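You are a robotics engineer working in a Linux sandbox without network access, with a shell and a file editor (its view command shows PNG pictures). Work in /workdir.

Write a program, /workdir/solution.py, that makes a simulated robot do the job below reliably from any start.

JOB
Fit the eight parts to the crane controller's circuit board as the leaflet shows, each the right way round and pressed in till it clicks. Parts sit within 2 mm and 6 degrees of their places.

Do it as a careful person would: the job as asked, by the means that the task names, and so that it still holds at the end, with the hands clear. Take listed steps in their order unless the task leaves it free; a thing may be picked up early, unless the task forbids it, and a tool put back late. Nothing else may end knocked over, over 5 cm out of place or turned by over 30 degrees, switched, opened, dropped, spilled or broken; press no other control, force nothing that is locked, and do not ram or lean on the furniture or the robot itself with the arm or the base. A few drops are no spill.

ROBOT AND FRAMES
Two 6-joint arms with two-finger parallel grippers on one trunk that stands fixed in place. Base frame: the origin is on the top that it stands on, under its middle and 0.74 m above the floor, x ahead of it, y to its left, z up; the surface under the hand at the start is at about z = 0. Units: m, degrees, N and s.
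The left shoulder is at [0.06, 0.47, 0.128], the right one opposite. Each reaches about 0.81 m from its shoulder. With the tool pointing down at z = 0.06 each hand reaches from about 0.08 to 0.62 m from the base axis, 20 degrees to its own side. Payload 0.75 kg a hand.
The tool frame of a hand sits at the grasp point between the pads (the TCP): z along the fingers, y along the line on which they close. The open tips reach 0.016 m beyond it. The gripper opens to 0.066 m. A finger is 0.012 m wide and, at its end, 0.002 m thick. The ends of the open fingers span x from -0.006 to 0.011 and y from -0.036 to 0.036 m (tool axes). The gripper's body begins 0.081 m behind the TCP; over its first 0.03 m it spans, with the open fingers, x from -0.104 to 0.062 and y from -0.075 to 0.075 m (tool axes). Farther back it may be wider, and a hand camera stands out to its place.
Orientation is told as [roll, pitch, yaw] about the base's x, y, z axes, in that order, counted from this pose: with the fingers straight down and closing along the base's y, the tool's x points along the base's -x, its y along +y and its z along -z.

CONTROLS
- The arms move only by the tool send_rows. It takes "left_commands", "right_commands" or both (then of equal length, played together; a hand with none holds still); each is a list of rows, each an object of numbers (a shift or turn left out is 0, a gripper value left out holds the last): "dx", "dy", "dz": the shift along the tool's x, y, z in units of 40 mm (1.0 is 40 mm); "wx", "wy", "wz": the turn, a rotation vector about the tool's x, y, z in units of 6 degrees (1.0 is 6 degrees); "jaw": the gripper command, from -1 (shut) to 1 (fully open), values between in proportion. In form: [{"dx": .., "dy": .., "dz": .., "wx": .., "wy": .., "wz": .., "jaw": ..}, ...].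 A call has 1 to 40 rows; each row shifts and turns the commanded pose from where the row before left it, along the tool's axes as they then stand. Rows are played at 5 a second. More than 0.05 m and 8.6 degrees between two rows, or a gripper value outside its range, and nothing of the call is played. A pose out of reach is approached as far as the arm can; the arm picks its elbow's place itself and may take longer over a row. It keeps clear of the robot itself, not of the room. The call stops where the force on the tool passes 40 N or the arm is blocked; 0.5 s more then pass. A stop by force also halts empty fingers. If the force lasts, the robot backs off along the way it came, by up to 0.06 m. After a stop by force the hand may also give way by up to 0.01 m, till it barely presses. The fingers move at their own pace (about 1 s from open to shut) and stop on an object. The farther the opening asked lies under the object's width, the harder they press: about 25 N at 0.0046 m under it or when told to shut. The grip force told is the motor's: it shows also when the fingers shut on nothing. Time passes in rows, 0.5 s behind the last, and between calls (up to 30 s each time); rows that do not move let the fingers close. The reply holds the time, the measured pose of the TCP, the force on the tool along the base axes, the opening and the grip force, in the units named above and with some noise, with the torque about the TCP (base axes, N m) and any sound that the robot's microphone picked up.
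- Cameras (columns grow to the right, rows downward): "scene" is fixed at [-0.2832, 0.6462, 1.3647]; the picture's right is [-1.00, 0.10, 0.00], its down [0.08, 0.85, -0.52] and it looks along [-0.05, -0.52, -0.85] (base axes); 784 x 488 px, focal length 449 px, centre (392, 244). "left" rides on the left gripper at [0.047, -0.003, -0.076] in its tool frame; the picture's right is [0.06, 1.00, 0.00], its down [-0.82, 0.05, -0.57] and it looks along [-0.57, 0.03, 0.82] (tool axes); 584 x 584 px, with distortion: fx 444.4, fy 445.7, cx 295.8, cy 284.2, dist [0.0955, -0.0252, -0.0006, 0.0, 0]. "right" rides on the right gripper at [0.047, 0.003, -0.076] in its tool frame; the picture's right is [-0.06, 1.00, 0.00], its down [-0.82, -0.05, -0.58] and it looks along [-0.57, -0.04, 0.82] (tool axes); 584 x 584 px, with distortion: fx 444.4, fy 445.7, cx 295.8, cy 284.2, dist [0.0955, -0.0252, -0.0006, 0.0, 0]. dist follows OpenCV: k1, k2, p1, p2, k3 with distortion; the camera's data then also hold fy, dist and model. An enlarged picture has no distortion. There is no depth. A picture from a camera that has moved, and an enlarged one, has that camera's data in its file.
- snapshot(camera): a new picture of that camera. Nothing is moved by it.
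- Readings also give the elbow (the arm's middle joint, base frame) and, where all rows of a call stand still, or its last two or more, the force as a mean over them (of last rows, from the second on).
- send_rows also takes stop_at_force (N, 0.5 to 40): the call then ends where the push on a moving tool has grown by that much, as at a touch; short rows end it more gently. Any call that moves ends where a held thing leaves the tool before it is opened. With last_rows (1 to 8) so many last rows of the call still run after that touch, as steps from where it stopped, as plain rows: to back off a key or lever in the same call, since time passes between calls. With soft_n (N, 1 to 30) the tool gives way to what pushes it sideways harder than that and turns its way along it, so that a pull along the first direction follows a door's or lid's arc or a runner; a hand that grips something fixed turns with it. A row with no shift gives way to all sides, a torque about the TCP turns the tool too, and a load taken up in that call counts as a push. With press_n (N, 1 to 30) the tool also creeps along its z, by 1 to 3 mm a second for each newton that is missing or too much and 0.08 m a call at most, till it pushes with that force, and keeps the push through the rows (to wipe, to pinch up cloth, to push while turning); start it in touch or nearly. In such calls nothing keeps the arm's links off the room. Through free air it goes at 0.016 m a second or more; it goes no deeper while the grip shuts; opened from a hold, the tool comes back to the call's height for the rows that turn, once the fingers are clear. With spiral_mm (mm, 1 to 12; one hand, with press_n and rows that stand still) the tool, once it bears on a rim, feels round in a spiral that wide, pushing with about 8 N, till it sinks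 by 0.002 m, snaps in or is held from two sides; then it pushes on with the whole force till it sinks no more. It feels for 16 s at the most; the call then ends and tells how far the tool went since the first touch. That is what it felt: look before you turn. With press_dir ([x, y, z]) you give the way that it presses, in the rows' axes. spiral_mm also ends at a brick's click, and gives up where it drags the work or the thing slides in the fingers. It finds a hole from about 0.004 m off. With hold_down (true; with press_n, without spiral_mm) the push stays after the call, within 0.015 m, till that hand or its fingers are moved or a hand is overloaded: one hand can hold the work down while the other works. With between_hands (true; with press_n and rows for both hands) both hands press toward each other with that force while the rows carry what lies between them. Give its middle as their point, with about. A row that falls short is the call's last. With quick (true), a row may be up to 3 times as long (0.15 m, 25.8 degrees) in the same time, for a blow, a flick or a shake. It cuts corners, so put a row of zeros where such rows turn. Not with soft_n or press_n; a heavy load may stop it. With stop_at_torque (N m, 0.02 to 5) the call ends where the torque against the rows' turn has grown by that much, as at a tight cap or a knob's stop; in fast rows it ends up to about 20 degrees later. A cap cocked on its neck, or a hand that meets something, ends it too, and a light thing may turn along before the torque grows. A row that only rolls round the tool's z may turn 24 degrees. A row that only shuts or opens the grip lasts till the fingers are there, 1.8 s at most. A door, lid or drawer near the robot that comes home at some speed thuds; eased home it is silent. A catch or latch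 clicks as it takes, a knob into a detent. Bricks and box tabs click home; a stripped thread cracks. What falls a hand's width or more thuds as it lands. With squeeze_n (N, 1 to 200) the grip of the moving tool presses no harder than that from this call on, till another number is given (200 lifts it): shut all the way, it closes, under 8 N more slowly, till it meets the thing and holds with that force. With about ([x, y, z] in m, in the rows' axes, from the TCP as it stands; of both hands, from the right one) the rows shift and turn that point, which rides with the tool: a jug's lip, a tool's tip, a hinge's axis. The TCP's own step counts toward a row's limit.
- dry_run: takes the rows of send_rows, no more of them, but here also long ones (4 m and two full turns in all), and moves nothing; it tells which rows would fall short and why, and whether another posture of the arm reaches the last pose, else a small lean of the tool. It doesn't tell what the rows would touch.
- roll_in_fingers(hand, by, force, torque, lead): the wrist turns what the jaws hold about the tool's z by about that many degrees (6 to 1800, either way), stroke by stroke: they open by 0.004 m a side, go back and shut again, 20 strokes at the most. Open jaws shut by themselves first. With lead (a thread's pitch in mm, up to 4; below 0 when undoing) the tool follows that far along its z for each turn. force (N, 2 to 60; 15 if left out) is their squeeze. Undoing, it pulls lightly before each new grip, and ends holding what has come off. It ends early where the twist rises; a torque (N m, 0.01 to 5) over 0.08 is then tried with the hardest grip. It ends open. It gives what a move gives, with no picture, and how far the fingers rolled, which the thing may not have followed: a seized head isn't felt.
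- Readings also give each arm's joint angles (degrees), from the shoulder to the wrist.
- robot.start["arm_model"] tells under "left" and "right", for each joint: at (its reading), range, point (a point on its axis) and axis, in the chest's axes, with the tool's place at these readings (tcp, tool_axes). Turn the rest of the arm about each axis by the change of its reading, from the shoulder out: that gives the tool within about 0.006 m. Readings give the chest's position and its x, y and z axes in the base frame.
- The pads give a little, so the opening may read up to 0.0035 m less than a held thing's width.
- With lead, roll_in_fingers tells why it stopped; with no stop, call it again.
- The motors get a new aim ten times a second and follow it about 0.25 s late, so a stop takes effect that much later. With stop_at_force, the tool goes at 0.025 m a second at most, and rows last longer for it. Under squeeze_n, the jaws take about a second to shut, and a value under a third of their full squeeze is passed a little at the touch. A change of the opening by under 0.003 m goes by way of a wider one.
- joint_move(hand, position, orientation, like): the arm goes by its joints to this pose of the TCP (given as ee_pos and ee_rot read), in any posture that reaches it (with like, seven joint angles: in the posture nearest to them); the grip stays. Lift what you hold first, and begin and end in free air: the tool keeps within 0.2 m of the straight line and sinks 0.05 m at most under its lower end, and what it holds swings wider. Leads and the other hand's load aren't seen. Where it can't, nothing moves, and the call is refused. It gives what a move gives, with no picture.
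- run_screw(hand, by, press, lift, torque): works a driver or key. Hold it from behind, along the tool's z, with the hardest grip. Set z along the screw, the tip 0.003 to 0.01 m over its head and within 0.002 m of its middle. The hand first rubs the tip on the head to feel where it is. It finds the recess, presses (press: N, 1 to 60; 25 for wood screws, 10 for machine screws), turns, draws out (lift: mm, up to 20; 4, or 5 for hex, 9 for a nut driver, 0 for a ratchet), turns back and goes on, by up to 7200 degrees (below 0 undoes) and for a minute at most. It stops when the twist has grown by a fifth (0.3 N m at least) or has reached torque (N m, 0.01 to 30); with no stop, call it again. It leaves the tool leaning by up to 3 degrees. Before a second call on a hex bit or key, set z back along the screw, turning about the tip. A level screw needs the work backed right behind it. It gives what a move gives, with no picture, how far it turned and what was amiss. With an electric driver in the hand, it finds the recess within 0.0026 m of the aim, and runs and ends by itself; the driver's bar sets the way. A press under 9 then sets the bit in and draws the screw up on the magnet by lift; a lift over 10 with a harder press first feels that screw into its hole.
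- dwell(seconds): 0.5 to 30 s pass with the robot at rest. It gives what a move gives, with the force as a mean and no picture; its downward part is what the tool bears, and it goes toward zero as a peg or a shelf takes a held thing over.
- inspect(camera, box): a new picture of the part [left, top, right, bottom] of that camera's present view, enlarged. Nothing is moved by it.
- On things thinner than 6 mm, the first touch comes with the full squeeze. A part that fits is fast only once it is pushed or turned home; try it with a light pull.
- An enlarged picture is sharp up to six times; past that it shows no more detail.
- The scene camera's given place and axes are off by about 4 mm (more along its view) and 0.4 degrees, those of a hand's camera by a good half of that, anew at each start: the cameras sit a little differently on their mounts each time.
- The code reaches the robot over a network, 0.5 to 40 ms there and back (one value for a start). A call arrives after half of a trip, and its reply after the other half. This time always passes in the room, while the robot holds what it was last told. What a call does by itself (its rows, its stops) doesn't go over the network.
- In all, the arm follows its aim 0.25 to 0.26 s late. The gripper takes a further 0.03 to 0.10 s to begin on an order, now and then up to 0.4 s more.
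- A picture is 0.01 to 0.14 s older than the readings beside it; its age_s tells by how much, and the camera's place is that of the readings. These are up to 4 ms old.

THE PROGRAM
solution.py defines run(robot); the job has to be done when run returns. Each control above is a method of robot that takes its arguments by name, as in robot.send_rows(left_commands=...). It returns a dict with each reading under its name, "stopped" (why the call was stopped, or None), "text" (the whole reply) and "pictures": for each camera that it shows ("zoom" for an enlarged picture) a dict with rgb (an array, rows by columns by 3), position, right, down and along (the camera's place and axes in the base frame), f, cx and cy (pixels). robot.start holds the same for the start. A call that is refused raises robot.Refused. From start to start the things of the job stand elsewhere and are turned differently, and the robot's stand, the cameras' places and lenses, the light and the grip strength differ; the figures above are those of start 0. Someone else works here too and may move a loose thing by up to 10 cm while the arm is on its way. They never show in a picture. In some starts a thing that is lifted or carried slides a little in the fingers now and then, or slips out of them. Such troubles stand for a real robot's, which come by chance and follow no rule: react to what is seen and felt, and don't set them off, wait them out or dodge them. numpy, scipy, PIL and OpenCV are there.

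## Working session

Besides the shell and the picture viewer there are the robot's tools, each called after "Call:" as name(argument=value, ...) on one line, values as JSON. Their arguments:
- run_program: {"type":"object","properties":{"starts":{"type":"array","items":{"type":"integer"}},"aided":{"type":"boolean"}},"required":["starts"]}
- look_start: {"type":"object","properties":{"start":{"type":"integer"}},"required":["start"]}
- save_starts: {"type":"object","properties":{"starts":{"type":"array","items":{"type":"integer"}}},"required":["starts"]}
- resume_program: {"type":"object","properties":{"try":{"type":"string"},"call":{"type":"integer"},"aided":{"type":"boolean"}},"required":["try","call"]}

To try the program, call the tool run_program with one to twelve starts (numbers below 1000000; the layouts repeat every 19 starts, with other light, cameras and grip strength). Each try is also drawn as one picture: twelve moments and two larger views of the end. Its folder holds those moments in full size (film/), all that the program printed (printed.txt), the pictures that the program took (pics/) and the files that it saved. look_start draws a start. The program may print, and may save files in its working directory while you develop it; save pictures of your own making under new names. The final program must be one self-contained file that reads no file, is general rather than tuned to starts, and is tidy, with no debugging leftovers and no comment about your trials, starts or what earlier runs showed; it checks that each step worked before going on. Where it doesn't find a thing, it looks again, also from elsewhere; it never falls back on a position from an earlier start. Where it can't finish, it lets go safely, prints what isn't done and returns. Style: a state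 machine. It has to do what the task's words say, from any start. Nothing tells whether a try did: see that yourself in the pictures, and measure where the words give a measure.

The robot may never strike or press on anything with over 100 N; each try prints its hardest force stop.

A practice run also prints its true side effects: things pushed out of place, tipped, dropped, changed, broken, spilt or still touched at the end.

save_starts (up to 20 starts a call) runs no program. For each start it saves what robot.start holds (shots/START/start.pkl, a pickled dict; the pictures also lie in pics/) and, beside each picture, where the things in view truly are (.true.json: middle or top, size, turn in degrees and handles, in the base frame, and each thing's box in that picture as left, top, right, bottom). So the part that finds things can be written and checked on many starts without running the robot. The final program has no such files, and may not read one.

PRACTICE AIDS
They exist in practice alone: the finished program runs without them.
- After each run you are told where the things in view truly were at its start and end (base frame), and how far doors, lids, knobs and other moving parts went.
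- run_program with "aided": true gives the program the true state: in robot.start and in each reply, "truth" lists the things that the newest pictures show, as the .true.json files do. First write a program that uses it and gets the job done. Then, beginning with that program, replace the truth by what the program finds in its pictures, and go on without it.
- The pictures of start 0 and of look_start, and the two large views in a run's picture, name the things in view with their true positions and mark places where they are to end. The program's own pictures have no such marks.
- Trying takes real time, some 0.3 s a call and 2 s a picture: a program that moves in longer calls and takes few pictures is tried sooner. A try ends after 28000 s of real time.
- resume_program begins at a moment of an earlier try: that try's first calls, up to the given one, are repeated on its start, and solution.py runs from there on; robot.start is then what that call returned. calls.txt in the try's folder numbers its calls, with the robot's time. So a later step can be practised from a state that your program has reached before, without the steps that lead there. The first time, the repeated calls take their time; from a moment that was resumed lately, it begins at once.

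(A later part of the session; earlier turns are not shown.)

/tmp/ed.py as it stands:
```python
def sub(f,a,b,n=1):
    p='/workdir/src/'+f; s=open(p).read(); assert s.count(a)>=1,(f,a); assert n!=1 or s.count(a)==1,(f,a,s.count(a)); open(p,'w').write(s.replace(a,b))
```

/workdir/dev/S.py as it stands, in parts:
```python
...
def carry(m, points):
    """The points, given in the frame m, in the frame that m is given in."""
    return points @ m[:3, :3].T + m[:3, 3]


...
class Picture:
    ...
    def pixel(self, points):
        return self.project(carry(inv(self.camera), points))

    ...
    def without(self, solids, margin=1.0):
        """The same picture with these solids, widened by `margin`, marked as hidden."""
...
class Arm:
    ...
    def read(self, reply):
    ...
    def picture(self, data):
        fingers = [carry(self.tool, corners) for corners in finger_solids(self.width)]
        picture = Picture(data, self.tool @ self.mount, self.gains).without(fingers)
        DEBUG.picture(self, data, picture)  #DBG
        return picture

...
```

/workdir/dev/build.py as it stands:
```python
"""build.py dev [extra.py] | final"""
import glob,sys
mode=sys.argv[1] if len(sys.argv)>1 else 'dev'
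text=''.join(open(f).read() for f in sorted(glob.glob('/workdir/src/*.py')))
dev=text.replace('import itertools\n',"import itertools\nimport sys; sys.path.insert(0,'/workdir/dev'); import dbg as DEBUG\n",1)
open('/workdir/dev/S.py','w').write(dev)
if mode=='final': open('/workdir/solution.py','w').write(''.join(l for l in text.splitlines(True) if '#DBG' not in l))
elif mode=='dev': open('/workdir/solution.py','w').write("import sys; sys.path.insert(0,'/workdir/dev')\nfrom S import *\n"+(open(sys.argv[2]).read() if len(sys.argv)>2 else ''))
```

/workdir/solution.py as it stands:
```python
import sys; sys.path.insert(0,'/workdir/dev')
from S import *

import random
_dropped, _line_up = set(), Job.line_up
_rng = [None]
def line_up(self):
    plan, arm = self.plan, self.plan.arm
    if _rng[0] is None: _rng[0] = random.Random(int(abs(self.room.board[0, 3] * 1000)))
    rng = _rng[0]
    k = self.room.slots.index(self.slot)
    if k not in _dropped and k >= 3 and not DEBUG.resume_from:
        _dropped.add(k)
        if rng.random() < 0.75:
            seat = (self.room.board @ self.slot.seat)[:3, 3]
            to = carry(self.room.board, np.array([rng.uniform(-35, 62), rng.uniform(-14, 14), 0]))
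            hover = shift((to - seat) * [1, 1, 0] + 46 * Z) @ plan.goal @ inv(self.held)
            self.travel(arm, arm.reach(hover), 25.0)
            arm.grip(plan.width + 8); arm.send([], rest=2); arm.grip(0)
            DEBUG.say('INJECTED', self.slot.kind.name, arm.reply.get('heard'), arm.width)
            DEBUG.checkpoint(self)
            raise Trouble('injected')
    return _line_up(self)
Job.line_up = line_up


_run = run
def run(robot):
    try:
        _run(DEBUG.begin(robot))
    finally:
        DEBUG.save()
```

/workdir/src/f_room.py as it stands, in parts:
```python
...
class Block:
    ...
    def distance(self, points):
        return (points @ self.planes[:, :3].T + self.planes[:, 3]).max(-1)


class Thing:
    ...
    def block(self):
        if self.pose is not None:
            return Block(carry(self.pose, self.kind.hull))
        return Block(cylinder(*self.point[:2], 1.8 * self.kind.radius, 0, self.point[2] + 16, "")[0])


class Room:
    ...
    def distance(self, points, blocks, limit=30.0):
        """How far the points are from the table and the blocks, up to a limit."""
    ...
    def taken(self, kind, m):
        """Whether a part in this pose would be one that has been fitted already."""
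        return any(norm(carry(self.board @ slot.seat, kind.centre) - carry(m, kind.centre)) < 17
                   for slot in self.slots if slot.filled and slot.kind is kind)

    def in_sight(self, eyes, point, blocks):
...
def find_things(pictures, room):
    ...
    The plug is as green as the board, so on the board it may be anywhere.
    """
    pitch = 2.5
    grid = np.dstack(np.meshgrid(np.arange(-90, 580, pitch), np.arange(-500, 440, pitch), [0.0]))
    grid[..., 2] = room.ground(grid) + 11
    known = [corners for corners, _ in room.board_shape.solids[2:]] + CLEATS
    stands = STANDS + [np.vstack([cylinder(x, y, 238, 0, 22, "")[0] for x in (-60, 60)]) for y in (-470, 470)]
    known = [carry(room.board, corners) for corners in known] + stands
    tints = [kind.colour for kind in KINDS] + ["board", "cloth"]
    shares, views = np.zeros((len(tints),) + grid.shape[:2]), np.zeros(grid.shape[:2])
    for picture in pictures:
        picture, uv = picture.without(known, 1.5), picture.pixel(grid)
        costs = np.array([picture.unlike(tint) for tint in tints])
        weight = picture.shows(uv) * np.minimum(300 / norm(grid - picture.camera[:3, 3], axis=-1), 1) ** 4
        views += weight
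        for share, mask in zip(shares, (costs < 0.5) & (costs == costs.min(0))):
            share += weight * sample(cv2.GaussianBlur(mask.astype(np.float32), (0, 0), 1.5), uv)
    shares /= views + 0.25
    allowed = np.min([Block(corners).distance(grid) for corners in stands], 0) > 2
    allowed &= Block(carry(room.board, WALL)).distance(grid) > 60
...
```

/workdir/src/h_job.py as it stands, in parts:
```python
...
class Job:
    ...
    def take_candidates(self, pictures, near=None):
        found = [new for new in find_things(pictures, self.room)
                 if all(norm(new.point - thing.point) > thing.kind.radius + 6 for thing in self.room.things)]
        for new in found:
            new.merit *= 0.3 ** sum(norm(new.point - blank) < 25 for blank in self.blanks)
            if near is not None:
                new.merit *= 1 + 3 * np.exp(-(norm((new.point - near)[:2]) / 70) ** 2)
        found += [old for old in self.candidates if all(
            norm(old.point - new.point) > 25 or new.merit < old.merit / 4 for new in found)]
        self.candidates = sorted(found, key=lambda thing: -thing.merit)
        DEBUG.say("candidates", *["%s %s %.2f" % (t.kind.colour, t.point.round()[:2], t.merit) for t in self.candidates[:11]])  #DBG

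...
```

```bash
cd /workdir; cat src/g_plan.py; cat /tmp/ed.py; cat dev/res.sh; cat dev/x_drop3.py
```

```text
# ---------------------------------------------------------------- planning

BACK = 32.0


def pinch(axis, side, place, tilt=0.0, bite=0.0):
    """Tool poses in a part's frame with the fingertips `bite` beyond a place."""
    closing = side * np.eye(3)[axis]
    rot = np.c_[np.cross(closing, -Z), closing, -Z] @ spin(np.multiply.outer(tilt, Y))
    return pose(rot, place + rot @ (bite * Z - TIP))


def same_poses(kind, m):
    """All the poses in which the part lies just as it does in m."""
    if kind.twins == 0:
        if np.hypot(m[2, 0], m[2, 1]) > 0.1:
            return m @ pose(spin(heading(m[2, :2]) * Z))[None]
        return m @ pose(spin(np.outer(np.arange(0, 180, 15), Z)))
    return m[None]


def moves_to_stand(up):
    """How many turnings over it takes to stand a part up that has this direction upward."""
    return np.digitize(angle(up, Z), [20, 128])


class Plan:
    """An arm takes a part by `grasp` (the tool in the part's frame) and brings it to `goal`.

    With `drag` it doesn't lift the part, but draws it this far over the ground.
    """

    def __init__(self, arm, start, grasp, width, opening, merit):
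        self.arm, self.start, self.grasp, self.merit = arm, start, grasp, merit
        self.width, self.opening = width, opening
        self.goal, self.resting, self.drag, self.fits = None, None, None, False

    def to(self, goal, merit, resting=None):
        plan = Plan(self.arm, self.start, self.grasp, self.width, self.opening, self.merit + merit)
        plan.goal, plan.resting, plan.fits = goal, resting, resting is None
        return plan


class Planner:
    """Chooses how to take a part and where to bring it. `daring` is the room it may lack."""

    def __init__(self, room, arms, thing, slot, daring=0.0):
        self.room, self.arms, self.kind, self.slot = room, arms, slot.kind, slot
        self.blocks, self.daring = room.blocks(thing), daring
        self.seatings = {}

    def ease(self, arm, tools, width):
        """How well an arm gets at these tool poses and away from them; under 0 if it can't."""
        q, margin = arm.solve(np.array([tools, tools @ shift(-BACK * Z), shift(BACK * Z) @ tools]))
        margin = np.minimum(margin, arm.base_room(q, width) + 5 * self.daring).min(0)
        across = (tools[:, 1, 3] * arm.pivots[0, 1] < 0) & (tools[:, 0, 3] < 120)
        stretched = q[0, :, 2] < 47 - 8 * self.daring
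        return np.where((margin > 4) & ~across & ~stretched, np.minimum(margin, 30) / 8, -100)

    def spare(self, tools, width):
        poses = np.array([tools @ shift(-back * Z) for back in (0, 8, 18, BACK)])
        return (self.room.clearance(poses, width, self.blocks) - [[0], [0], [1], [3]]).min(0) + self.daring

    def view(self, m, tools):
        """By how much the camera sees past everything to the part as it comes up to these poses."""
        eyes = (tools @ shift(-BACK * Z) @ self.arms[0].mount)[:, :3, 3]
        return self.room.in_sight(eyes, carry(m, self.kind.centre), self.blocks) + self.daring

    def picks(self, m, grasps, widths):
        """Plans, as yet without a goal, for those of the grasps that can be made."""
        plans = []
        cramped = min(norm((m[:3, 3] - arm.pivots[1])[:2]) for arm in self.arms) < 170
        for start in same_poses(self.kind, m):
            for width in np.unique(widths):
                chosen = grasps[(widths == width) & ((start @ grasps)[:, 2, 2] < -0.45)]
                if len(chosen):
                    wide, narrow = min(width + 15, OPEN), width + (8 if self.daring < 2 else 5)
                    spares = np.array([self.spare(start @ chosen, wide), self.spare(start @ chosen, narrow)])
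                    merits = np.interp(spares - self.daring, [-8, 0, 4], [-24, 0, 4]) - [[9 * cramped], [2.5]]
                    merits[spares < 0] = -100
                    plans += [Plan(None, start, grasp, width, (wide, narrow)[merit.argmax()], merit.max())
                              for grasp, merit in zip(chosen, merits.T) if merit.max() > -50]
        if not plans:
            return []
        tools = np.array([plan.start @ plan.grasp for plan in plans])
        failed = self.room.shunning(tools)
        risks = np.where((self.view(m, tools) < 0) | (failed > 1 + self.daring / 3), np.inf, 6 * failed)
        openings = np.array([plan.opening for plan in plans])
        return [Plan(arm, plan.start, plan.grasp, plan.width, plan.opening, plan.merit + ease - risk)
                for arm in self.arms for plan, risk, ease in zip(plans, risks, self.ease(arm, tools, openings))
                if ease > 0 and risk < np.inf]

    def seating(self, plan):
        """The best of the seats that suit the part for this arm and grasp, and its merit."""
        key = plan.arm.side, plan.grasp.tobytes()
        if key not in self.seatings:
            turns = {0: (0, 90, 180, 270), 1: (0,), 2: (0, 180)}[self.kind.twins]
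            seats = self.room.board @ self.slot.seat @ pose(spin(np.outer(turns, Z)))
            tools = seats @ plan.grasp
            view = self.room.over_board(tools[:, :3, 3] + 55 * tools[:, :3, 0])
            spare = self.room.clearance(shift(4 * Z) @ tools, plan.width + 10, self.blocks)
            ease = self.ease(plan.arm, tools, OPEN)
            stretch = np.clip(norm(tools[:, :3, 3] - plan.arm.pivots[1], axis=1) - 490, 0, 100)
            merits = (2 * ease + np.clip(view, -20, 20) / 4 + (100 - stretch) / 40
                      - 100 * ((spare < -self.daring) | (ease < 2.2)))
            self.seatings[key] = seats[merits.argmax()], merits.max()
        return self.seatings[key]

    def fitting(self, m):
        """The best plan that takes the part straight to its slot, or None."""
        grasps = [(pinch(axis, side, height * Z), width)
                  for axis, width, height in self.kind.grips for side in (-1, 1)]
        plans = [plan.to(*self.seating(plan)) for plan in self.picks(m, *map(np.array, zip(*grasps)))]
        return max((plan for plan in plans if plan.merit > -40), key=lambda plan: plan.merit, default=None)

    def spots(self, near):
        """Open, level places to put the part down, the handiest for an arm that can fit it first."""
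        room, radius = self.room, self.kind.radius
        grid = np.array(list(itertools.product(np.arange(-330, 331, 22.0), np.arange(-206, 131, 11.0), [0])))
        spots = carry(room.board, grid)
        spots[:, 2] = room.ground(spots)
        level = np.abs(room.over_wood(spots)) - radius
        others = [block for block in self.blocks if block.high[2] > WOOD_HEIGHT + 1]
        free = np.min([block.distance(spots + 4 * Z) for block in others], 0) - radius
        shoulders = np.array([arm.pivots[1] for arm in self.arms])
        spans = norm(shoulders - (room.board @ self.slot.seat)[:3, 3], axis=1)
        stretch = norm(spots[:, None] - shoulders[spans <= max(spans.min(), 565)], axis=-1).min(1)
        cost = (norm((spots - room.board[:3, 3])[:, :2], axis=1) + 0.3 * norm(spots - near, axis=1)
                - 2.0 * np.minimum(free, 55) + 25 * (spots[:, 2] == 0) + 4 * np.maximum(stretch - 550, 0)
                + 8 * np.maximum(12 - level, 0) + 4 * np.maximum(25 - free, 0))
        chosen = []
        for k in np.argsort(cost):
            if level[k] > 0 and free[k] > 6 and spots[k, 0] > 110 and all(norm(spots[k] - s) > 40 for s in chosen):
                chosen.append(spots[k])
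        return np.array(chosen).reshape(-1, 3)

    def turnings(self, plans):
        """For each plan the best tilt at which to put the part down: merit, tilt, plan, rest."""
        kind, tilts = self.kind, np.arange(-66, 67, 6.0)
        tools, wobbles = pose(spin(np.outer(tilts, Y)) @ DOWN), spin(np.outer([0, -6, 6], Y))
        out, known = [], {}
        for plan in plans:
            key = plan.grasp.tobytes()
            if key not in known:
                parts = tools @ inv(plan.grasp)
                lowest = (kind.hull @ parts[:, 2, :3].T).min(0) + parts[:, 2, 3]
                spare = self.room.clearance(shift(np.outer(-lowest, Z)) @ tools, plan.width, []) + self.daring
                known[key] = (-1e9, 0, None)
                for k in np.flatnonzero(spare > 0):
                    rot = parts[k, :3, :3]
                    rests = [kind.come_to_rest(off @ rot) for off in wobbles]
                    left = max(moves_to_stand(rest[2]) for rest in rests)
                    shaky = max(angle(rests[0][2], rest[2]) for rest in rests) > 16
                    roll = angle(rot[2], rests[0][2])
                    merit = (min(spare[k], 4) - 30 * left - 12 * shaky - roll / 4 - abs(tilts[k]) / 15
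                             - 10 * sum(angle(rot[2], up) < 8 for up in self.room.vain))
                    if roll < 40 + 15 * self.daring:
                        known[key] = max(known[key], (merit, tilts[k], rests[0]), key=lambda t: t[0])
            merit, tilt, rest = known[key]
            if rest is not None:
                slant = angle((plan.start @ plan.grasp)[:3, 2], -Z)
                out.append((plan.merit + merit - slant / 15, tilt, plan, rest))
        return sorted(out, key=lambda t: -t[0])

    def set_downs(self, plan, tilt, rest, spots):
        """Plans that put the part down on these spots with the tool at this tilt, the best first."""
        kind, yaws = self.kind, spin(np.outer(np.arange(0, 360, 30), Z))
        rots = np.tile(yaws @ spin(tilt * Y) @ DOWN @ plan.grasp[:3, :3].T, (len(spots), 1, 1))
        where, rests = np.repeat(spots, len(yaws), 0), np.tile(yaws @ rest, (len(spots), 1, 1))

        def standing(r):
            return pose(r, where - (r @ kind.weight) * [1, 1, 0] - np.outer((kind.hull @ r[:, 2].T).min(0), Z))

        goals = standing(rots)
        spare = self.spare(goals @ plan.grasp, min(plan.width + 12, OPEN))
        merits = (np.where(spare > 0, np.minimum(spare, 5), -100) + self.ease(plan.arm, goals @ plan.grasp, OPEN)
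                  - 0.25 * (np.arange(len(goals)) // len(yaws)) - 10 * self.room.shunning(goals @ plan.grasp))
        return [plan.to(goals[k], merits[k], standing(rests)[k]) for k in np.argsort(-merits) if merits[k] > -50]

    def laying(self, plan):
        """The best plan that puts down a part that is already in the hand, or None."""
        spots = self.spots(plan.start[:3, 3])[:16]
        for _, tilt, _, rest in self.turnings([plan]):
            return next(iter(self.set_downs(plan, tilt, rest, spots)), None)
        return None

    def takings(self, m):
        """Plans, as yet without a goal, for all the ways to take the part up."""
        tilts = np.arange(-180, 180, 7.5)
        grasps = [(grasp, width) for axis, width, across, height in self.kind.holds for side in (-1, 1)
                  for grasp in pinch(axis, side, across * np.eye(3)[1 - axis] + height * Z, tilts, 3.0)]
        grasps += [(grasp, width) for axis, width, height in self.kind.grips for side in (-1, 1)
                   for grasp in pinch(axis, side, height * Z, np.arange(-30, 31, 10.0))]
        return self.picks(m, *map(np.array, zip(*grasps)))

    def dragging(self, m):
        """A plan that draws a hemmed-in part to a freer place, with the shut fingertips on its top. Or None."""
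        centre, points = carry(m, self.kind.centre), carry(m, self.kind.points[::4])
        others = [block for block in self.blocks if block.high[2] > points[:, 2].min() + 3]
        moves = np.c_[ring(24), np.zeros(24)][:, None] * np.arange(0, 51, 3.0)[:, None]
        gaps = np.min([block.distance(points + moves[:, :, None]).min(-1) for block in others], 0)
        free = np.min([block.distance(centre + moves) for block in others], 0)
        passable = np.minimum.accumulate(gaps, 1) > min(gaps[0, 0], 0) - 0.5
        move = moves[passable][(np.minimum(free, 35) - 0.1 * norm(moves, axis=-1))[passable].argmax()]
        rots = spin(np.outer(np.arange(0, 360, 30), Z)) @ DOWN
        tools = pose(rots, np.r_[centre[:2], points[:, 2].max()] - rots @ TIP)
        spare = np.min([self.spare(tools, 0), self.spare(shift(move) @ tools, 0), self.view(m, tools)], 0)
        plans = [Plan(arm, m, inv(m) @ tool, 0, 0, merit) for arm in self.arms for tool, merit in
                 zip(tools, np.where(spare > 0, np.minimum(spare, 6), -100) + self.ease(arm, tools, 0))]
        plan = max(plans, key=lambda plan: plan.merit)
        plan.drag = move
        return plan if plan.merit > 0 and move.any() else None

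    def moving(self, m, look_ahead=True, better_only=False):
        """The best plan that puts the part down more nearly upright, or handier. Or None."""
        options = self.turnings(self.takings(m))
        spots, now = self.spots(m[:3, 3]), moves_to_stand(m[2, :3])
        for left in range(now + (not better_only)):
            tried, dead_ends = set(), []
            for _, tilt, plan, rest in options:
                way = plan.arm.side, plan.width, np.sign(tilt), np.sign((plan.start @ plan.grasp)[2, 0])
                if (moves_to_stand(rest[2]) != left or way in tried or len(tried) > 5
                        or left > 0 and any(angle(rest[2], up) < 5 for up in dead_ends)):
                    continue
                tried.add(way)
                reachable = spots[norm((spots - plan.arm.pivots[1])[:, :2], axis=1) < 640][:12]
                downs = self.set_downs(plan, tilt, rest, reachable) if len(reachable) else []
                if downs and not look_ahead:
                    return downs[0]
                for down in downs[:60 if left == 0 else 6]:
                    if self.fitting(down.resting) if left == 0 else self.moving(down.resting, False, True):
                        return down
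                dead_ends += [rest[2]] if downs else []
        return None


def choose_plan(room, arms, thing, slot, moves):
    """Each earlier move of the part lowers the demands, so that what it was moved for gets done."""
    for daring in (min(0.4 * moves, 1.2), 1.6, 4.0, 8.0):
        planner = Planner(room, arms, thing, slot, daring)
        plan = planner.fitting(thing.pose) or planner.moving(thing.pose)
        if not plan and daring == 1.6 and slot.drags < 4 and not planner.takings(thing.pose):
            plan = planner.dragging(thing.pose)
        if plan:
            return plan
    return None


def route(room, arm, goal, blocks, load=None):
    """Joint angles to go through so as to get to `goal` clear of everything."""
    open_air = np.array([220, np.copysign(170, arm.pivots[0, 1]), 0])

    def raised(q, height, share=0.0):
        tool = arm.forward(q)
        aside = share * (open_air - tool[:3, 3]) * [1, 1, 0]
        inward = unit((arm.pivots[1] - tool[:3, 3]) * [1, 1, 0])
        for pull in (0, 0.5, 1.2):
            up, margin = arm.solve(shift(aside + height * (Z + pull * inward)) @ tool, q)
            if margin > 0:
                return up
        return q

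    def ways():
        yield [goal]
        for height in (35, 80, 140):
            yield [raised(arm.q, height), raised(goal, height), goal]
        for height, share in ((80, 0.3), (110, 0.6), (140, 1.0)):
            middle = [raised(arm.q, height, share), raised(goal, height, share)]
            yield middle + [goal]
            yield [raised(arm.q, 45)] + middle + [raised(goal, 45), goal]

    def spare(path):
        legs = [np.linspace(a, b, int(np.abs(b - a).max() / 2.5) + 2) for a, b in zip([arm.q] + path, path)]
        tools = arm.forward(np.vstack(legs))
        width = max(arm.width, arm.asked)
        free = np.minimum(room.clearance(tools, width, blocks, load), arm.base_room(np.vstack(legs), width))
        wanted = [min(free[k], 0) + 0.3 * norm(tools[:, :3, 3] - tools[k, :3, 3], axis=1) for k in (0, -1)]
        return (free - np.minimum(np.minimum(*wanted), 16)).min()

    tried = []
    for path in ways():
        tried.append((spare(path), path))
        if tried[-1][0] > -0.5:
            break
    DEBUG.routed(tried)  #DBG
    return max(tried, key=lambda way: way[0])[1]


def viewpoint(room, arm, point, bearing, leans, distances, keep_from=()):
    """Joint angles for a look at a point, along a bearing if one is wanted. None if there are none."""
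    options = np.array(list(itertools.product(np.arange(0, 360, 20.0) + (bearing or 0), leans, distances)))
    tools, blocks = arm.aimed(point, *options.T, raised=0.1), room.blocks()
    q, margin = arm.solve(tools)
    merit = (np.minimum(margin, 20) / 4 - np.abs(q - arm.q).max(1) / 40
             - np.abs(options[:, 1] - leans[0]) / 5 - np.abs(options[:, 2] - distances[0]) / 20
             + room.in_sight((tools @ arm.mount)[:, :3, 3], point, blocks) - 20 * room.shunning(tools))
    if bearing is not None:
        merit -= np.abs(wrap(options[:, 0] - bearing)) / 6
    for other in keep_from:
        merit -= np.maximum(80 - np.abs(wrap(options[:, 0] - other)), 0) / 4
    across = (tools[:, 1, 3] * arm.pivots[0, 1] < 0) & (tools[:, 0, 3] < 120)
    allowed = (margin > 5) & (arm.base_room(q, OPEN) > 22) & ~across & (room.clearance(tools, OPEN, blocks) > 10)
    return q[np.where(allowed, merit, -1e9).argmax()] if allowed.any() else None
def sub(f,a,b,n=1):
    p='/workdir/src/'+f; s=open(p).read(); assert s.count(a)>=1,(f,a); assert n!=1 or s.count(a)==1,(f,a,s.count(a)); open(p,'w').write(s.replace(a,b))
#!/bin/bash
# res.sh RUN CALL STATE
cd /workdir; (cat dev/x_res.py; echo "DEBUG.resume_from='/workdir/runs/$1/job$2.pkl'; STATE='$3'") > /tmp/x.py; python dev/build.py dev /tmp/x.py

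import random
_dropped, _line_up = set(), Job.line_up
_rng = [None]
def line_up(self):
    plan, arm = self.plan, self.plan.arm
    if _rng[0] is None: _rng[0] = random.Random(int(abs(self.room.board[0, 3] * 1000)))
    rng = _rng[0]
    k = self.room.slots.index(self.slot)
    if k not in _dropped and k >= 3 and not DEBUG.resume_from:
        _dropped.add(k)
        if rng.random() < 0.75:
            seat = (self.room.board @ self.slot.seat)[:3, 3]
            to = carry(self.room.board, np.array([rng.uniform(-35, 62), rng.uniform(-14, 14), 0]))
            hover = shift((to - seat) * [1, 1, 0] + 46 * Z) @ plan.goal @ inv(self.held)
            self.travel(arm, arm.reach(hover), 25.0)
            arm.grip(plan.width + 8); arm.send([], rest=2); arm.grip(0)
            DEBUG.say('INJECTED', self.slot.kind.name, arm.reply.get('heard'), arm.width)
            DEBUG.checkpoint(self)
            raise Trouble('injected')
    return _line_up(self)
Job.line_up = line_up


_run = run
def run(robot):
    try:
        _run(DEBUG.begin(robot))
    finally:
        DEBUG.save()
```

```bash
cd /workdir; cat src/c_vision.py | sed -n 1,140p; cat src/b_model.py | sed -n 60,184p
```

```text
# ---------------------------------------------------------------- seeing

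# Hue, its tolerance, and the ranges of saturation and brightness.
TINTS = {
    "blue": (224, 14, 0.35, 0.95, 0.12, 1), "red": (3, 7, 0.42, 1, 0.15, 1),
    "orange": (28, 4, 0.66, 1, 0.25, 1), "green": (124, 14, 0.35, 0.85, 0.12, 1),
    "rose": (356, 12, 0.33, 0.55, 0.2, 0.8), "yellow": (41, 6, 0.66, 1, 0.25, 1),
    "hole": (36, 10, 0.66, 1, 0.1, 0.7), "black": (0, 180, 0, 0.35, 0, 0.24),
    "slate": (0, 180, 0, 0.35, 0, 0.4), "metal": (40, 180, 0, 0.35, 0.3, 1),
    "white": (40, 180, 0, 0.35, 0.3, 1),
    "board": (138, 20, 0.3, 1, 0.15, 0.9), "cloth": (180, 14, 0.3, 1, 0.1, 0.9)}


def to_hsv(image):
    hsv = cv2.cvtColor(image / 255, cv2.COLOR_RGB2HSV)
    hsv[..., 1] *= 1.04 * hsv[..., 2] / (hsv[..., 2] + 0.04)
    return hsv


def strangeness(hsv, tint):
    """0 where the colours are of this tint, rising ever more slowly as they differ from it."""
    hue, sat, val = hsv[..., 0], hsv[..., 1], hsv[..., 2]

    def beyond(x, low, high):
        return np.maximum(np.maximum(low - x, x - high), 0)

    off_hue = np.radians(np.maximum(np.abs(wrap(hue - tint[0])) - tint[1], 0)) * sat
    return np.log1p((off_hue ** 2 + beyond(sat, *tint[2:4]) ** 2) * (val / (val + 0.1) / 0.07) ** 2
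                    + (beyond(np.sqrt(val), tint[4] ** 0.5, tint[5] ** 0.5) / 0.045) ** 2)


def sample(image, uv, border=cv2.BORDER_REPLICATE):
    uv = uv.astype(np.float32)
    return cv2.remap(image, uv[..., 0], uv[..., 1], cv2.INTER_LINEAR, borderMode=border)


class Picture:
    """A picture without distortion. `free` marks where nothing known hides the view."""

    def __init__(self, data, camera, gains=1.0):
        self.camera, self.f, self.middle = camera, data["f"], np.array([data["cx"], data["cy"]])
        self.image = (data["rgb"] * gains).astype(np.float32)
        self.free = np.full(self.image.shape[:2], 255, np.uint8)
        if "dist" in data:
            ideal = np.array([[self.f, 0, data["cx"]], [0, self.f, data["cy"]], [0, 0, 1]])
            lens = ideal.copy()
            lens[1, 1] = data["fy"]
            self.image, self.free = (cv2.undistort(a, lens, np.array(data["dist"], float), None, ideal)
                                     for a in (self.image, self.free))
        self.free = cv2.erode((self.free == 255).astype(np.uint8), np.ones((7, 7)), borderValue=0)
        self.maps = {}

    def blurred(self, sigma):
        sigma = round(sigma * 4) / 4
        if sigma not in self.maps:
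            self.maps[sigma] = cv2.GaussianBlur(self.image, (0, 0), sigma)
        return self.maps[sigma]

    def unlike(self, material):
        """For each pixel, how strange its colour would be on this material."""
        if material not in self.maps:
            self.maps[material] = strangeness(to_hsv(self.blurred(1.0)), TINTS[material])
        return self.maps[material]

    def project(self, local):
        return local[..., :2] / np.maximum(local[..., 2:], 1) * self.f + self.middle

    def pixel(self, points):
        return self.project(carry(inv(self.camera), points))

    def rays(self, uv):
        """Rays through these pixels in the base frame, one unit deep."""
        local = np.concatenate([(uv - self.middle) / self.f, np.ones(uv.shape[:-1] + (1,))], -1)
        return local @ self.camera[:3, :3].T

    def at_height(self, uv, height):
        rays, eye = self.rays(uv), self.camera[:3, 3]
        return eye + rays * (height - eye[2]) / np.minimum(rays[..., 2:], -1e-3)

    def scale(self, point):
        """Pixels to the mm at this point."""
        return self.f / max(carry(inv(self.camera), point)[2], 20)

    def shows(self, uv):
        flat = uv.reshape(-1, 1, 2)
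        if not len(flat):
            return np.zeros(uv.shape[:-1], bool)
        size = np.array(self.free.shape[::-1]) - 1
        index = np.clip(np.round(flat[:, 0]), 0, size).astype(int)
        return self.free[index[:, 1], index[:, 0]].reshape(uv.shape[:-1]) > 0

    def without(self, solids, margin=1.0):
        """The same picture with these solids, widened by `margin`, marked as hidden."""
        other = copy.copy(self)
        other.free = self.free.copy()
        for corners in solids:
            local = carry(inv(self.camera), corners)
            if local[:, 2].max() > 20:
                local[:, 2] = np.maximum(local[:, 2], 8)
                outline = cv2.convexHull(np.clip(self.project(local), -3e4, 3e4).astype(np.int32))
                cv2.fillConvexPoly(other.free, outline, 0)
                cv2.polylines(other.free, [outline], True, 0, int(2 * margin * self.f / local[:, 2].max()) + 3)
        return other


def white_balance(pictures):
    """The gains for red, green and blue that make the table in these pictures a middle grey."""
    colours = np.vstack([picture.blurred(1.5)[picture.free > 0][::7] for picture in pictures])
    _, sat, val = to_hsv(colours[None])[0].T
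    grey = colours[(sat < 0.14) & (val > 0.3) & (val < 0.95)]
    if len(grey) < 500:
        return np.ones(3)
    return np.median(grey[:, 1:2] / grey, 0) * [1, 1, 0.97] * 150 / np.median(grey[:, 1])


class Edges:
    """The points on a shape's edges that a picture shows, and the materials on their two sides."""

    def __init__(self, shape, picture, m, aside=1.5):
        points = carry(m, shape.points)
        depth, uv = carry(inv(picture.camera), points)[:, 2], picture.pixel(points)
        tangent = picture.pixel(points + 0.1 * shape.along @ m[:3, :3].T) - uv
        keep = np.flatnonzero((depth > 15) & picture.shows(uv)
                              & (norm(tangent, axis=1) * depth / picture.f > 0.02))
        eye = carry(inv(m), picture.camera[:3, 3])

        def cast(pixels):
            return shape.cast(eye, picture.rays(pixels) @ m[:3, :3])

        keep = keep[cast(uv[keep])[0] > depth[keep] - 0.15]
        across = unit(tangent[keep, ::-1] * [1, -1])
        (_, a, normal_a), (_, b, normal_b) = (cast(uv[keep] + s * aside * across) for s in (-1, 1))
        a, b = shape.material[a], shape.material[b]
        clear = (a != b) | ((a != "ground") & ((normal_a * normal_b).sum(1) < 0.6))
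        self.points, self.uv = shape.points[keep[clear]], uv[keep[clear]]
        self.across, self.sides = across[clear], (a[clear], b[clear])


        self.hull = self.corners[ConvexHull(self.corners).vertices]
        self.faces, self.top = planes_of(self.hull), self.corners[:, 2].max()
        self.outlines = None

    def come_to_rest(self, rot):
        """The rotation that the part, let go on the table, rolls into."""
        gaps = -(self.faces[:, :3] @ self.weight + self.faces[:, 3])
        for _ in range(8):
            under = self.faces[(self.faces[:, :3] @ -rot[2] / gaps).argmax(), :3]
            if under @ -rot[2] > 1 - 1e-9:
                break
            rot = align(rot @ under, -Z) @ rot
        return rot

    def apart(self, a, b):
        """The angle between two rotations of the part, as far as it shows."""
        d = a.T @ b
        if self.twins == 0:
            return angle(d[2], Z)
        trace = max(np.trace(d), 2 * d[2, 2] - np.trace(d)) if self.twins == 2 else np.trace(d)
        return np.degrees(np.arccos(np.clip((trace - 1) / 2, -1, 1)))


SCREWS = (-7.7, -2.57, 2.57, 7.7)
PROCESSOR = Kind(
    "processor module",
    headers(10.5, 40, 26) + [
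        box(0, 0, 51.7, 25.8, 11, 12.6, "blue"), box(6.1, 0, 19.7, 15.8, 12.6, 15.8, "metal"),
        box(-11, 0, 5.8, 5.8, 12.6, 13.4, "black"), box(-22.5, 0, 7, 8, 12.6, 15.5, "metal")],
    "blue", (0, 0.5, 9.5),
    holds=[(1, 26, u, 7.5) for u in (-7, 0, 7)] + [(0, 52, u, 11.8) for u in (-5, 0, 5)],
    grips=[(1, 26, 9.2)])
DISPLAY = Kind(
    "display module",
    headers(10.5, 26, 16) + [
        box(0, 0, 33.7, 25.8, 11, 12.6, "slate"), box(0, 0, 31, 16, 12.6, 20, "white"),
        box(0, 0, 29.8, 13.8, 20, 20.15, "black")],
    "black", (0, 0.3, 12.5),
    holds=[(1, 26, 0, 8), (0, 34, 0, 11.8)],
    grips=[(1, 26, 9.2), (0, 31, 15.0)])
DRIVER = Kind(
    "motor driver",
    headers(8.5, 20, 10) + [box(0, 0, 21.8, 21.8, 11, 12.6, "red"), box(0, 0, 13.9, 13.9, 12.6, 15.4, "metal")]
    + [box(3.2 * k, 0, 1.2, 14, 15.4, 24, "metal") for k in range(-2, 3)],
    "red", (0, 0.5, 13),
    holds=[(1, 22, 0, 9.5), (0, 22, 0, 11.8)],
    grips=[(1, 22, 9.2), (0, 14, 16.0)])
RELAY = Kind(
    "relay",
    headers(7.1, 14, 8, 8.3) + [box(0, 0, 16.6, 20.6, 8.3, 26.9, "orange")],
    "orange", (0, 0, 16.5),
    holds=[(1, 21, 0, 17), (0, 17, 0, 17)],
    grips=[(1, 21, 14.5), (0, 17, 14.5)])
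PLUG = Kind(
    "terminal plug",
    [box(0, 0, 8.8, 19.8, 0, 8.2, "green", 1), box(5.6, 0, 2.4, 5, 0.9, 8.2, "green"),
     box(0, 0, 15.7, 21.6, 8.2, 21.8, "green")]
    + [cylinder(-2, y, 3.6, 21.8, 22.5, "metal", 8) for y in SCREWS]
    + [box(7.95, y, 0.2, 3.3, 12.1, 16.4, "black") for y in SCREWS],
    "green", (0, 0, 12.5),
    holds=[(1, 22, 0, 14), (0, 16, 0, 14)],
    grips=[(1, 22, 12.0), (0, 16, 12.0)])
FUSE = Kind(
    "cartridge fuse",
    [box(0, 0, 11.7, 14.7, 0.1, 20.3, "rose", 1), box(0, 0, 12.8, 15.7, 20.3, 22, "white"),
     box(0, 0, 2, 10, 22, 22.3, "metal")],
    "rose", (0, 0, 11.3),
    holds=[(1, 15, 0, 11), (0, 12, 0, 11)],
    grips=[(1, 15, 12.0), (0, 12, 12.0)], twins=2)
KNOB = Kind(
    "speed knob",
    [cylinder(0, 0, 19.9, 0, 14.6, "yellow", 24), cylinder(0, 0, 14.8, 14.6, 15, "black", 16),
     cylinder(0, 0, 6.4, -0.05, 0, "hole")],
    "yellow", (0, 0, 7.6),
    holds=[(1, 20, 0, 7.5)],
    grips=[(1, 20, 5.0)], twins=0)
KINDS = (PROCESSOR, DISPLAY, DRIVER, RELAY, PLUG, FUSE, KNOB)


def look_alikes(kind):
    """The kinds that can't be told from this one by their colour alone, itself included."""
    return next((family for family in ((DRIVER, FUSE), (RELAY, KNOB)) if kind in family), (kind,))


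class Slot:
    """A place on the board. `mouth` is how far above its seat the part begins to enter."""

    def __init__(self, kind, x, y, z=0.4, mouth=SOCKET_HEIGHT - 0.4):
        self.kind, self.seat, self.mouth = kind, shift([x, y, z]), mouth
        self.clicked = self.pressed = self.filled = False
        self.drags = 0

    def takes(self, off):
        """Whether a part that is this far off its seat has gone in, if not yet home."""
        return norm(off[:2]) < 10 and norm(off[3:5]) < 3 and off[5] < self.mouth - 2.2

    def seats(self, off):
        """Whether a part that is this far off its seat is home. Its top shows best if it leans."""
        aside = norm((off[3:] + spin(off[:3]) @ (self.kind.top * Z))[:2])
        return aside < 1.4 and off[5] < 1.9 and np.radians(norm(off[:2])) * self.kind.radius < 2


def leaflet_steps():
    return [Slot(PROCESSOR, -55, -26), Slot(DISPLAY, -55, 28), Slot(DRIVER, 0, 28),
            Slot(DRIVER, 0, -26), Slot(RELAY, 38, 28), Slot(PLUG, 72, 28), Slot(FUSE, 72, -26),
            Slot(KNOB, 38, -26, 8.6, 9.0)]


# ---------------------------------------------------------------- the gripper

TIP = np.array([3.3, 0.0, 16.0])
# Sections through a finger: z, least and greatest x, inner and outer y beyond half the opening.
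FINGER = np.array([[16, -1.6, 8.3, -0.1, 1.6], [-14, -12.6, 14.4, 2.95, 14.1],
                   [-38, -26, 24, 4, 26], [-70, -28, 28, 4, 45]])


def finger_section(k, width, side):
    z, left, right, inner, outer = FINGER[k]
    return np.array([(x, side * (width / 2 + y), z)
                     for x, y in ((left, inner), (right, inner), (right, outer), (left, outer))])


def finger_solids(width):
    return [np.vstack([finger_section(k, width, side), finger_section(k + 1, width, side)])
            for side in (-1, 1) for k in range(len(FINGER) - 1)]
```

```bash
cd /workdir; cp -r src /tmp/src_043; cat > /tmp/e1.py <<'EOF'
exec(open('/tmp/ed.py').read())
sub('h_job.py','''                 if all(norm(new.point - thing.point) > thing.kind.radius + 6 for thing in self.room.things)]''',
'''                 if all(thing.block().distance(new.point) > 6 for thing in self.room.things)]''')
sub('f_room.py','''    tints = [kind.colour for kind in KINDS] + ["board", "cloth"]
''','''    examined = [thing.block().corners for thing in room.things if thing.pose is not None]
    tints = [kind.colour for kind in KINDS] + ["board", "cloth"]
''')
sub('f_room.py','''picture.without(known, 1.5), picture.pixel(grid)''','''picture.without(known, 1.5).without(examined, 3), picture.pixel(grid)''')
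sub('f_room.py','''        """Whether a part in this pose would be one that has been fitted already."""
        return any(norm(carry(self.board @ slot.seat, kind.centre) - carry(m, kind.centre)) < 17
                   for slot in self.slots if slot.filled and slot.kind is kind)
''','''        """Whether a part in this pose would be one that has been fitted or examined already."""
        poses = [self.board @ slot.seat for slot in self.slots if slot.filled and slot.kind is kind]
        poses += [thing.pose for thing in self.things if thing.pose is not None and thing.kind is kind]
        return any(norm(carry(other, kind.centre) - carry(m, kind.centre)) < 15 for other in poses)
''')
EOF
python /tmp/e1.py; dev/res.sh 043_start111 204 recover; cat dev/x_res.py; cat dev/lg.sh; cat dev/sumry.sh
```

```text
def _resume(job, state):
    job = DEBUG.restore(DEBUG.resume_from); job.room.refresh(); [s.__dict__.setdefault("drags",0) for s in job.room.slots]; return job, getattr(job, STATE)
DEBUG.resume = _resume
_run = run
def run(robot):
    try:
        _run(DEBUG.begin(robot))
    finally:
        DEBUG.save()
#!/bin/bash
# lg.sh run [grep pattern]
grep -v -e '-- ' -e push -e sight_board /workdir/runs/$1*/log.txt | sed 's/array//g; s/np.float64//g; s/  */ /g' | grep -E "${2:-.}" | cut -c1-${3:-220}
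#!/bin/bash
# sumry.sh RUNPREFIX : troubles with their context
for r in /workdir/runs/$1*; do echo "== $r $(grep -c 'plan ' $r/log.txt) plans, $(grep -c -- '-- press' $r/log.txt) presses, $(grep -c dipped $r/log.txt) dips"; grep -v -e '-- ' -e push -e sight_board $r/log.txt | sed 's/array//g; s/np.float64//g; s/  */ /g' | grep -B${2:-3} -A${3:-2} -E "TROUBLE|short" | cut -c1-170; done
```

Call:
resume_program(try="043_start111", call=204, aided=true)

```text
start 111: the program ran to its end; ended at 626 s after 195 calls; force stops 0; side effects: none; picture: runs/044_start111/film.png
truly, at the start (base frame, m): processor module middle [0.178, 0.25, 0.008], turned -148.0 degrees; display module middle [0.355, -0.019, 0.024], turned -38.0 degrees; motor driver middle [0.266, 0.259, 0.011], turned 42.0 degrees; motor driver middle [0.148, 0.092, 0.026], turned -152.0 degrees; relay middle [0.253, -0.219, 0.027], turned -103.0 degrees; cartridge fuse middle [0.132, -0.008, 0.025], turned 37.0 degrees; speed knob middle [0.336, -0.163, 0.021], turned 133.0 degrees; controller circuit board middle [0.238, -0.035, 0.028], turned -90.0 degrees; circuit kit board middle [0.25, -0.035, 0.009], turned -90.0 degrees; teal club t-shirt middle [0.351, 0.381, 0.038], its own corners (two of the hem, then the upper outer ends) [[0.269, 0.394, 0.002], [0.361, 0.408, 0.002], [0.37, 0.281, 0.001], [0.295, 0.457, 0.002]], the middle of its top edge [0.441, 0.322, 0.001], 16% lying open; circuit leaflet middle [0.513, 0.001, 0.133], turned -90.0 degrees
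truly, at the end (base frame, m): processor module middle [0.211, 0.02, 0.033], turned -90.0 degrees; display module middle [0.265, 0.019, 0.035], turned -90.0 degrees; motor driver middle [0.211, -0.035, 0.037], turned -90.0 degrees; motor driver middle [0.265, -0.035, 0.037], turned -90.0 degrees; relay middle [0.265, -0.074, 0.039], turned -90.0 degrees; terminal plug middle [0.265, -0.107, 0.036], turned -90.0 degrees; cartridge fuse middle [0.211, -0.107, 0.036], turned -90.0 degrees; speed knob middle [0.211, -0.073, 0.04], turned 16.0 degrees; teal club t-shirt middle [0.351, 0.381, 0.038], its own corners (two of the hem, then the upper outer ends) [[0.269, 0.394, 0.002], [0.361, 0.408, 0.002], [0.37, 0.281, 0.001], [0.295, 0.457, 0.002]], the middle of its top edge [0.441, 0.322, 0.001], 16% lying open; teal club t-shirt middle [0.354, -0.506, 0.035], its own corners (two of the hem, then the upper outer ends) [[0.381, -0.55, 0.001], [0.343, -0.51, 0.001], [0.379, -0.396, 0.001], [0.388, -0.477, 0.001]], the middle of its top edge [0.373, -0.483, 0.066], 16% lying open; folded club t-shirt middle [0.04, -0.713, 0.031], turned -89.0 degrees; folded club t-shirt middle [0.049, -0.708, 0.01], turned -91.0 degrees; controller circuit board middle [0.237, -0.035, 0.028], turned -90.0 degrees; circuit kit board middle [0.25, -0.035, 0.009], turned -90.0 degrees
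All eight parts are fitted.
```

```bash
cd /workdir; sed -i 's/carry(m, kind.centre)) < 15 for other/carry(m, kind.centre)) < 17 for other/' src/f_room.py; dev/sumry.sh 044 2 2 | head -60; cat dev/tt.sh; cat dev/t6.py | head -60
```

```text
== /workdir/runs/044_start111 7 plans, 0 presses, 5 dips
#!/bin/bash
cd /workdir; python dev/build.py lib
(timeout 550 python dev/t5.py 0 2 "$@" > /tmp/t0.txt 2>&1 & timeout 550 python dev/t5.py 1 2 "$@" > /tmp/t1.txt 2>&1; wait); cat /tmp/t0.txt /tmp/t1.txt | sort -n
"""planner over random layouts: t6.py first last"""
import sys; sys.path.insert(0,'/workdir/dev')
from t5 import *
if not os.path.exists('/tmp/rests.pkl'): pickle.dump({k.name:outlines_of(k).rests for k in KINDS},open('/tmp/rests.pkl','wb'))
RESTS=pickle.load(open('/tmp/rests.pkl','rb'))
def random_layout(seed):
    rng=np.random.default_rng(seed); arms,room=build(int(rng.integers(19))); room.things=[]
    for slot in room.slots:
        k=slot.kind
        while True:
            p=np.array([rng.uniform(-310,310),rng.uniform(-165,180),0])
            if abs(p[0])<125 and abs(p[1])<85: continue
            p=carry(room.board,p); w=room.over_wood(p)
            rot=spin(rng.uniform(0,360)*Z)@(RESTS[k.name][rng.integers(len(RESTS[k.name]))] if -50<w<0 and rng.random()<.45 else np.eye(3))
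            m=pose(rot,p*[1,1,0]-rot@k.centre); m[2,3]+=room.ground(p)-carry(m,k.hull)[:,2].min()
            pts=carry(m,np.vstack([k.hull,k.points[::5]]))
            if w<0 and room.over_wood(pts).max()>-.5: continue
            if 0<=w<6: continue
            others=[b for b in room.blocks() if b.high[2]>WOOD_HEIGHT+1]
            if min(b.distance(pts).min() for b in others)<3 or any(t.block().distance(pts).min()<10 for t in room.things): continue
            if min(norm((p-a.pivots[1])[:2]) for a in arms)<125: continue
            break
        th=Thing(k,None); th.settle(m); room.things.append(th)
    return arms,room
if __name__=='__main__':
    for s in range(int(sys.argv[1]),int(sys.argv[2])):
        arms,room=random_layout(s); where={t.kind.name[:3]:carry(inv(room.board),t.point).round()[:2] for t in room.things}; t0=time.time()
        out=play(arms,room); bad=[o for o in out if 'NONE' in o or o[-1] not in 'LR']
        print(s,len(out),bad,[where[b[:3]] for b in bad],'%.0fs'%(time.time()-t0),flush=True)
```

```bash
cd /workdir; cat dev/t5.py; time dev/tt.sh > /tmp/tt_new.txt; cat /tmp/tt_new.txt | cut -c1-200; diff /tmp/tt_old.txt /tmp/tt_new.txt | wc -l
```

```text
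"""offline planner over the full layouts: t5.py part nparts [layouts]"""
import os; os.environ['OMP_NUM_THREADS']=os.environ['OPENBLAS_NUM_THREADS']='1'
import sys; sys.path.insert(0,'/workdir/dev')
import pickle,time,dbg
from S import *
K={k.name:k for k in KINDS}; L=pickle.load(open('/workdir/dev/layouts.pkl','rb'))
class R: pass
def build(s):
    r=R(); r.start=pickle.load(open(f'/workdir/shots/{s}/start.pkl','rb')); arms=[Arm(r,h) for h in('right','left')]
    room=Room(); l=L[s]; room.board,room.leaflet,room.cloths=l['board'],l['leaflet'],l['cloths']; room.refresh()
    for name,t,m,ok in l['parts']:
        k=K[name]
        if not ok: m=pose(spin(t['yaw']*Z)@spin(t['tilt']*X)); m[:3,3]=np.array(t['centre'])*1000-m[:3,:3]@k.centre
        th=Thing(k,None); th.settle(shift(-np.clip(room.hovering(k,m),-6,6)*Z)@m); room.things.append(th)
    return arms,room
def play(arms,room):
    out=[]
    for slot in room.slots:
        g=min((x for x in room.things if x.kind is slot.kind),key=lambda t:angle(t.pose[:3,2],Z))
        txt=slot.kind.name[:3]+'%d:'%angle(g.pose[:3,2],Z)
        for n in range(7):
            t0=time.time(); p=choose_plan(room,arms,g,slot,n); t0=time.time()-t0
            if t0>8: txt+='[%.0fs]'%t0
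            if p is None: txt+='NONE'; break
            if p.drag is not None: txt+='DRAG%s'%p.drag.round()[:2]; slot.drags+=1; g.settle(shift(p.drag)@g.pose); continue
            if p.fits: txt+=p.arm.side[0].upper(); break
            txt+='%s%d(%d>%d~%d)'%(p.arm.side[0],angle(p.resting[:3,2],Z),angle((p.start@p.grasp)[:3,2],-Z),angle((p.goal@p.grasp)[:3,2],-Z),angle(p.goal[2,:3],p.resting[2,:3])); g.settle(p.resting)
        if len(txt)>7 or 'NONE' in txt: out.append(txt)
        room.things.remove(g); slot.filled=True; room.refresh()
    return out
if __name__=='__main__':
    part,parts=int(sys.argv[1]),int(sys.argv[2])
    for s in ([int(a) for a in sys.argv[3:]] or range(19))[part::parts]:
        t0=time.time(); print(s,' '.join(play(*build(s))),'%.0fs'%(time.time()-t0),flush=True)
0 dis0:r0(10>11~1)L mot0:l0(0>0~0)R mot179:l108(22>48~0)l0(48>53~5)L rel90:r0(37>53~1)R spe179:r90(22>53~15)l0(52>29~7)R 11s
1 pro179:[23s]l0(29>65~84)L car0:l0(0>0~0)R spe89:r0(14>42~32)R 26s
2 dis179:l123(0>53~2)l0(41>53~28)L mot0:l0(0>0~0)R mot0:l0(0>0~0)R 8s
3 dis5:l0(2>5~1)L mot0:l0(0>0~0)R mot109:r108(18>18~0)l0(56>42~10)R 5s
4 pro0:l0(0>0~0)L dis0:r0(20>17~1)L 3s
5 dis0:l0(0>0~0)L 2s
6 mot0:l0(0>0~0)R rel90:r90(14>11~2)r0(60>29~0)R 5s
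7 dis179:l123(0>53~2)l0(26>59~37)L mot109:l108(33>29~3)r0(41>53~13)R mot109:l108(10>11~0)r0(56>42~10)R rel0:r0(30>29~0)R ter0:r0(7>5~1)R 11s
8 dis179:l123(0>53~2)l0(56>42~25)L mot0:l0(10>11~1)L rel90:l90(6>5~1)r0(45>42~2)R 7s
9 pro0:r0(7>5~1)R dis101:r0(56>36~8)L car89:r0(29>53~5)R 5s
10 dis179:l123(15>42~0)l0(33>53~35)L mot0:l0(0>0~0)R 4s
11 car0:l0(0>0~0)R spe179:r90(30>53~9)r0(30>53~5)R 5s
12 mot0:l0(0>0~0)R mot179:l108(37>29~3)r0(41>53~13)R rel0:r0(19>17~1)R 6s
13 mot0:l0(0>0~0)R 2s
14 pro89:l0(29>53~5)L dis135:l100(1>36~1)l0(47>42~10)L mot109:l0(34>53~20)L 6s
15 pro0:l0(7>5~1)L mot109:l0(41>53~13)R car0:r0(30>29~0)R 4s
16 mot109:l108(3>0~3)l0(48>53~5)L 3s
17 pro40:l0(2>35~1)L mot0:l0(0>0~0)R mot179:l108(22>48~0)l0(33>53~20)L 6s
18 pro40:r0(2>36~1)R mot109:l108(3>0~3)l0(48>42~17)L car0:l0(0>0~0)R 6s
40
real	1m7.279s
user	2m3.757s
sys	0m0.785s
```

```bash
cd /workdir; cat /tmp/tt_old.txt | cut -c1-200; python dev/build.py final; python dev/unused.py; awk 'length>120' solution.py | wc -l; grep -c DEBUG solution.py; wc -l solution.py; python -c "import ast;ast.parse(open('solution.py').read())"; cp solution.py /tmp/solution_045.py; rm -rf /tmp/src_045; cp -r src /tmp/src_045; du -sh runs
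```

```text
0 dis0:r0(10>11~1)L mot0:l0(0>0~0)R mot179:l108(22>48~0)l0(48>53~5)L rel90:r0(37>53~1)R spe179:r90(22>53~15)l0(52>29~7)R 8s
1 pro179:[20s]l0(29>65~84)L car0:l0(0>0~0)R spe89:r0(14>42~32)R 23s
2 dis179:l123(0>53~2)l0(41>53~28)L mot0:l0(0>0~0)R mot0:l0(0>0~0)R 6s
3 dis5:l0(2>5~1)L mot0:l0(0>0~0)R mot109:r108(18>18~0)l0(56>42~10)R 5s
4 pro0:l0(0>0~0)L dis0:r0(20>17~1)L 2s
5 dis0:l0(0>0~0)L 2s
6 mot0:l0(0>0~0)R rel90:r90(14>11~2)r0(60>29~0)R 4s
7 dis179:l123(0>53~2)l0(26>59~37)L mot109:l108(33>29~3)r0(41>53~13)R mot109:l108(10>11~0)r0(56>42~10)R rel0:r0(30>29~0)R ter0:r0(7>5~1)R 9s
8 dis179:l123(0>53~2)l0(56>42~25)L mot0:l0(10>11~1)L rel90:l90(6>5~1)r0(45>42~2)R 6s
9 pro0:r0(7>5~1)R dis101:r0(56>36~8)L car89:r0(29>53~5)R 4s
10 dis179:l123(15>42~0)l0(33>53~35)L mot0:l0(0>0~0)R 3s
11 car0:l0(0>0~0)R spe179:r90(30>53~9)r0(37>48~4)R 4s
12 mot0:l0(0>0~0)R mot179:l108(37>29~3)r0(41>53~13)R rel0:r0(19>17~1)R 5s
13 mot0:l0(0>0~0)R 2s
14 pro89:l0(29>53~5)L dis135:l100(1>36~1)l0(47>42~10)L mot109:l0(34>53~20)L 4s
15 pro0:l0(7>5~1)L mot109:l0(41>53~13)R car0:r0(30>29~0)R 3s
16 mot109:l108(3>0~3)l0(48>53~5)L 2s
17 pro40:l0(2>35~1)L mot0:l0(0>0~0)R mot179:l108(22>48~0)l0(33>53~20)L 5s
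18 pro40:r0(2>36~1)R mot109:l108(3>0~3)l0(48>42~17)L car0:l0(0>0~0)R 4s
unused top run
0
0
2283 solution.py
2.8G	runs
```

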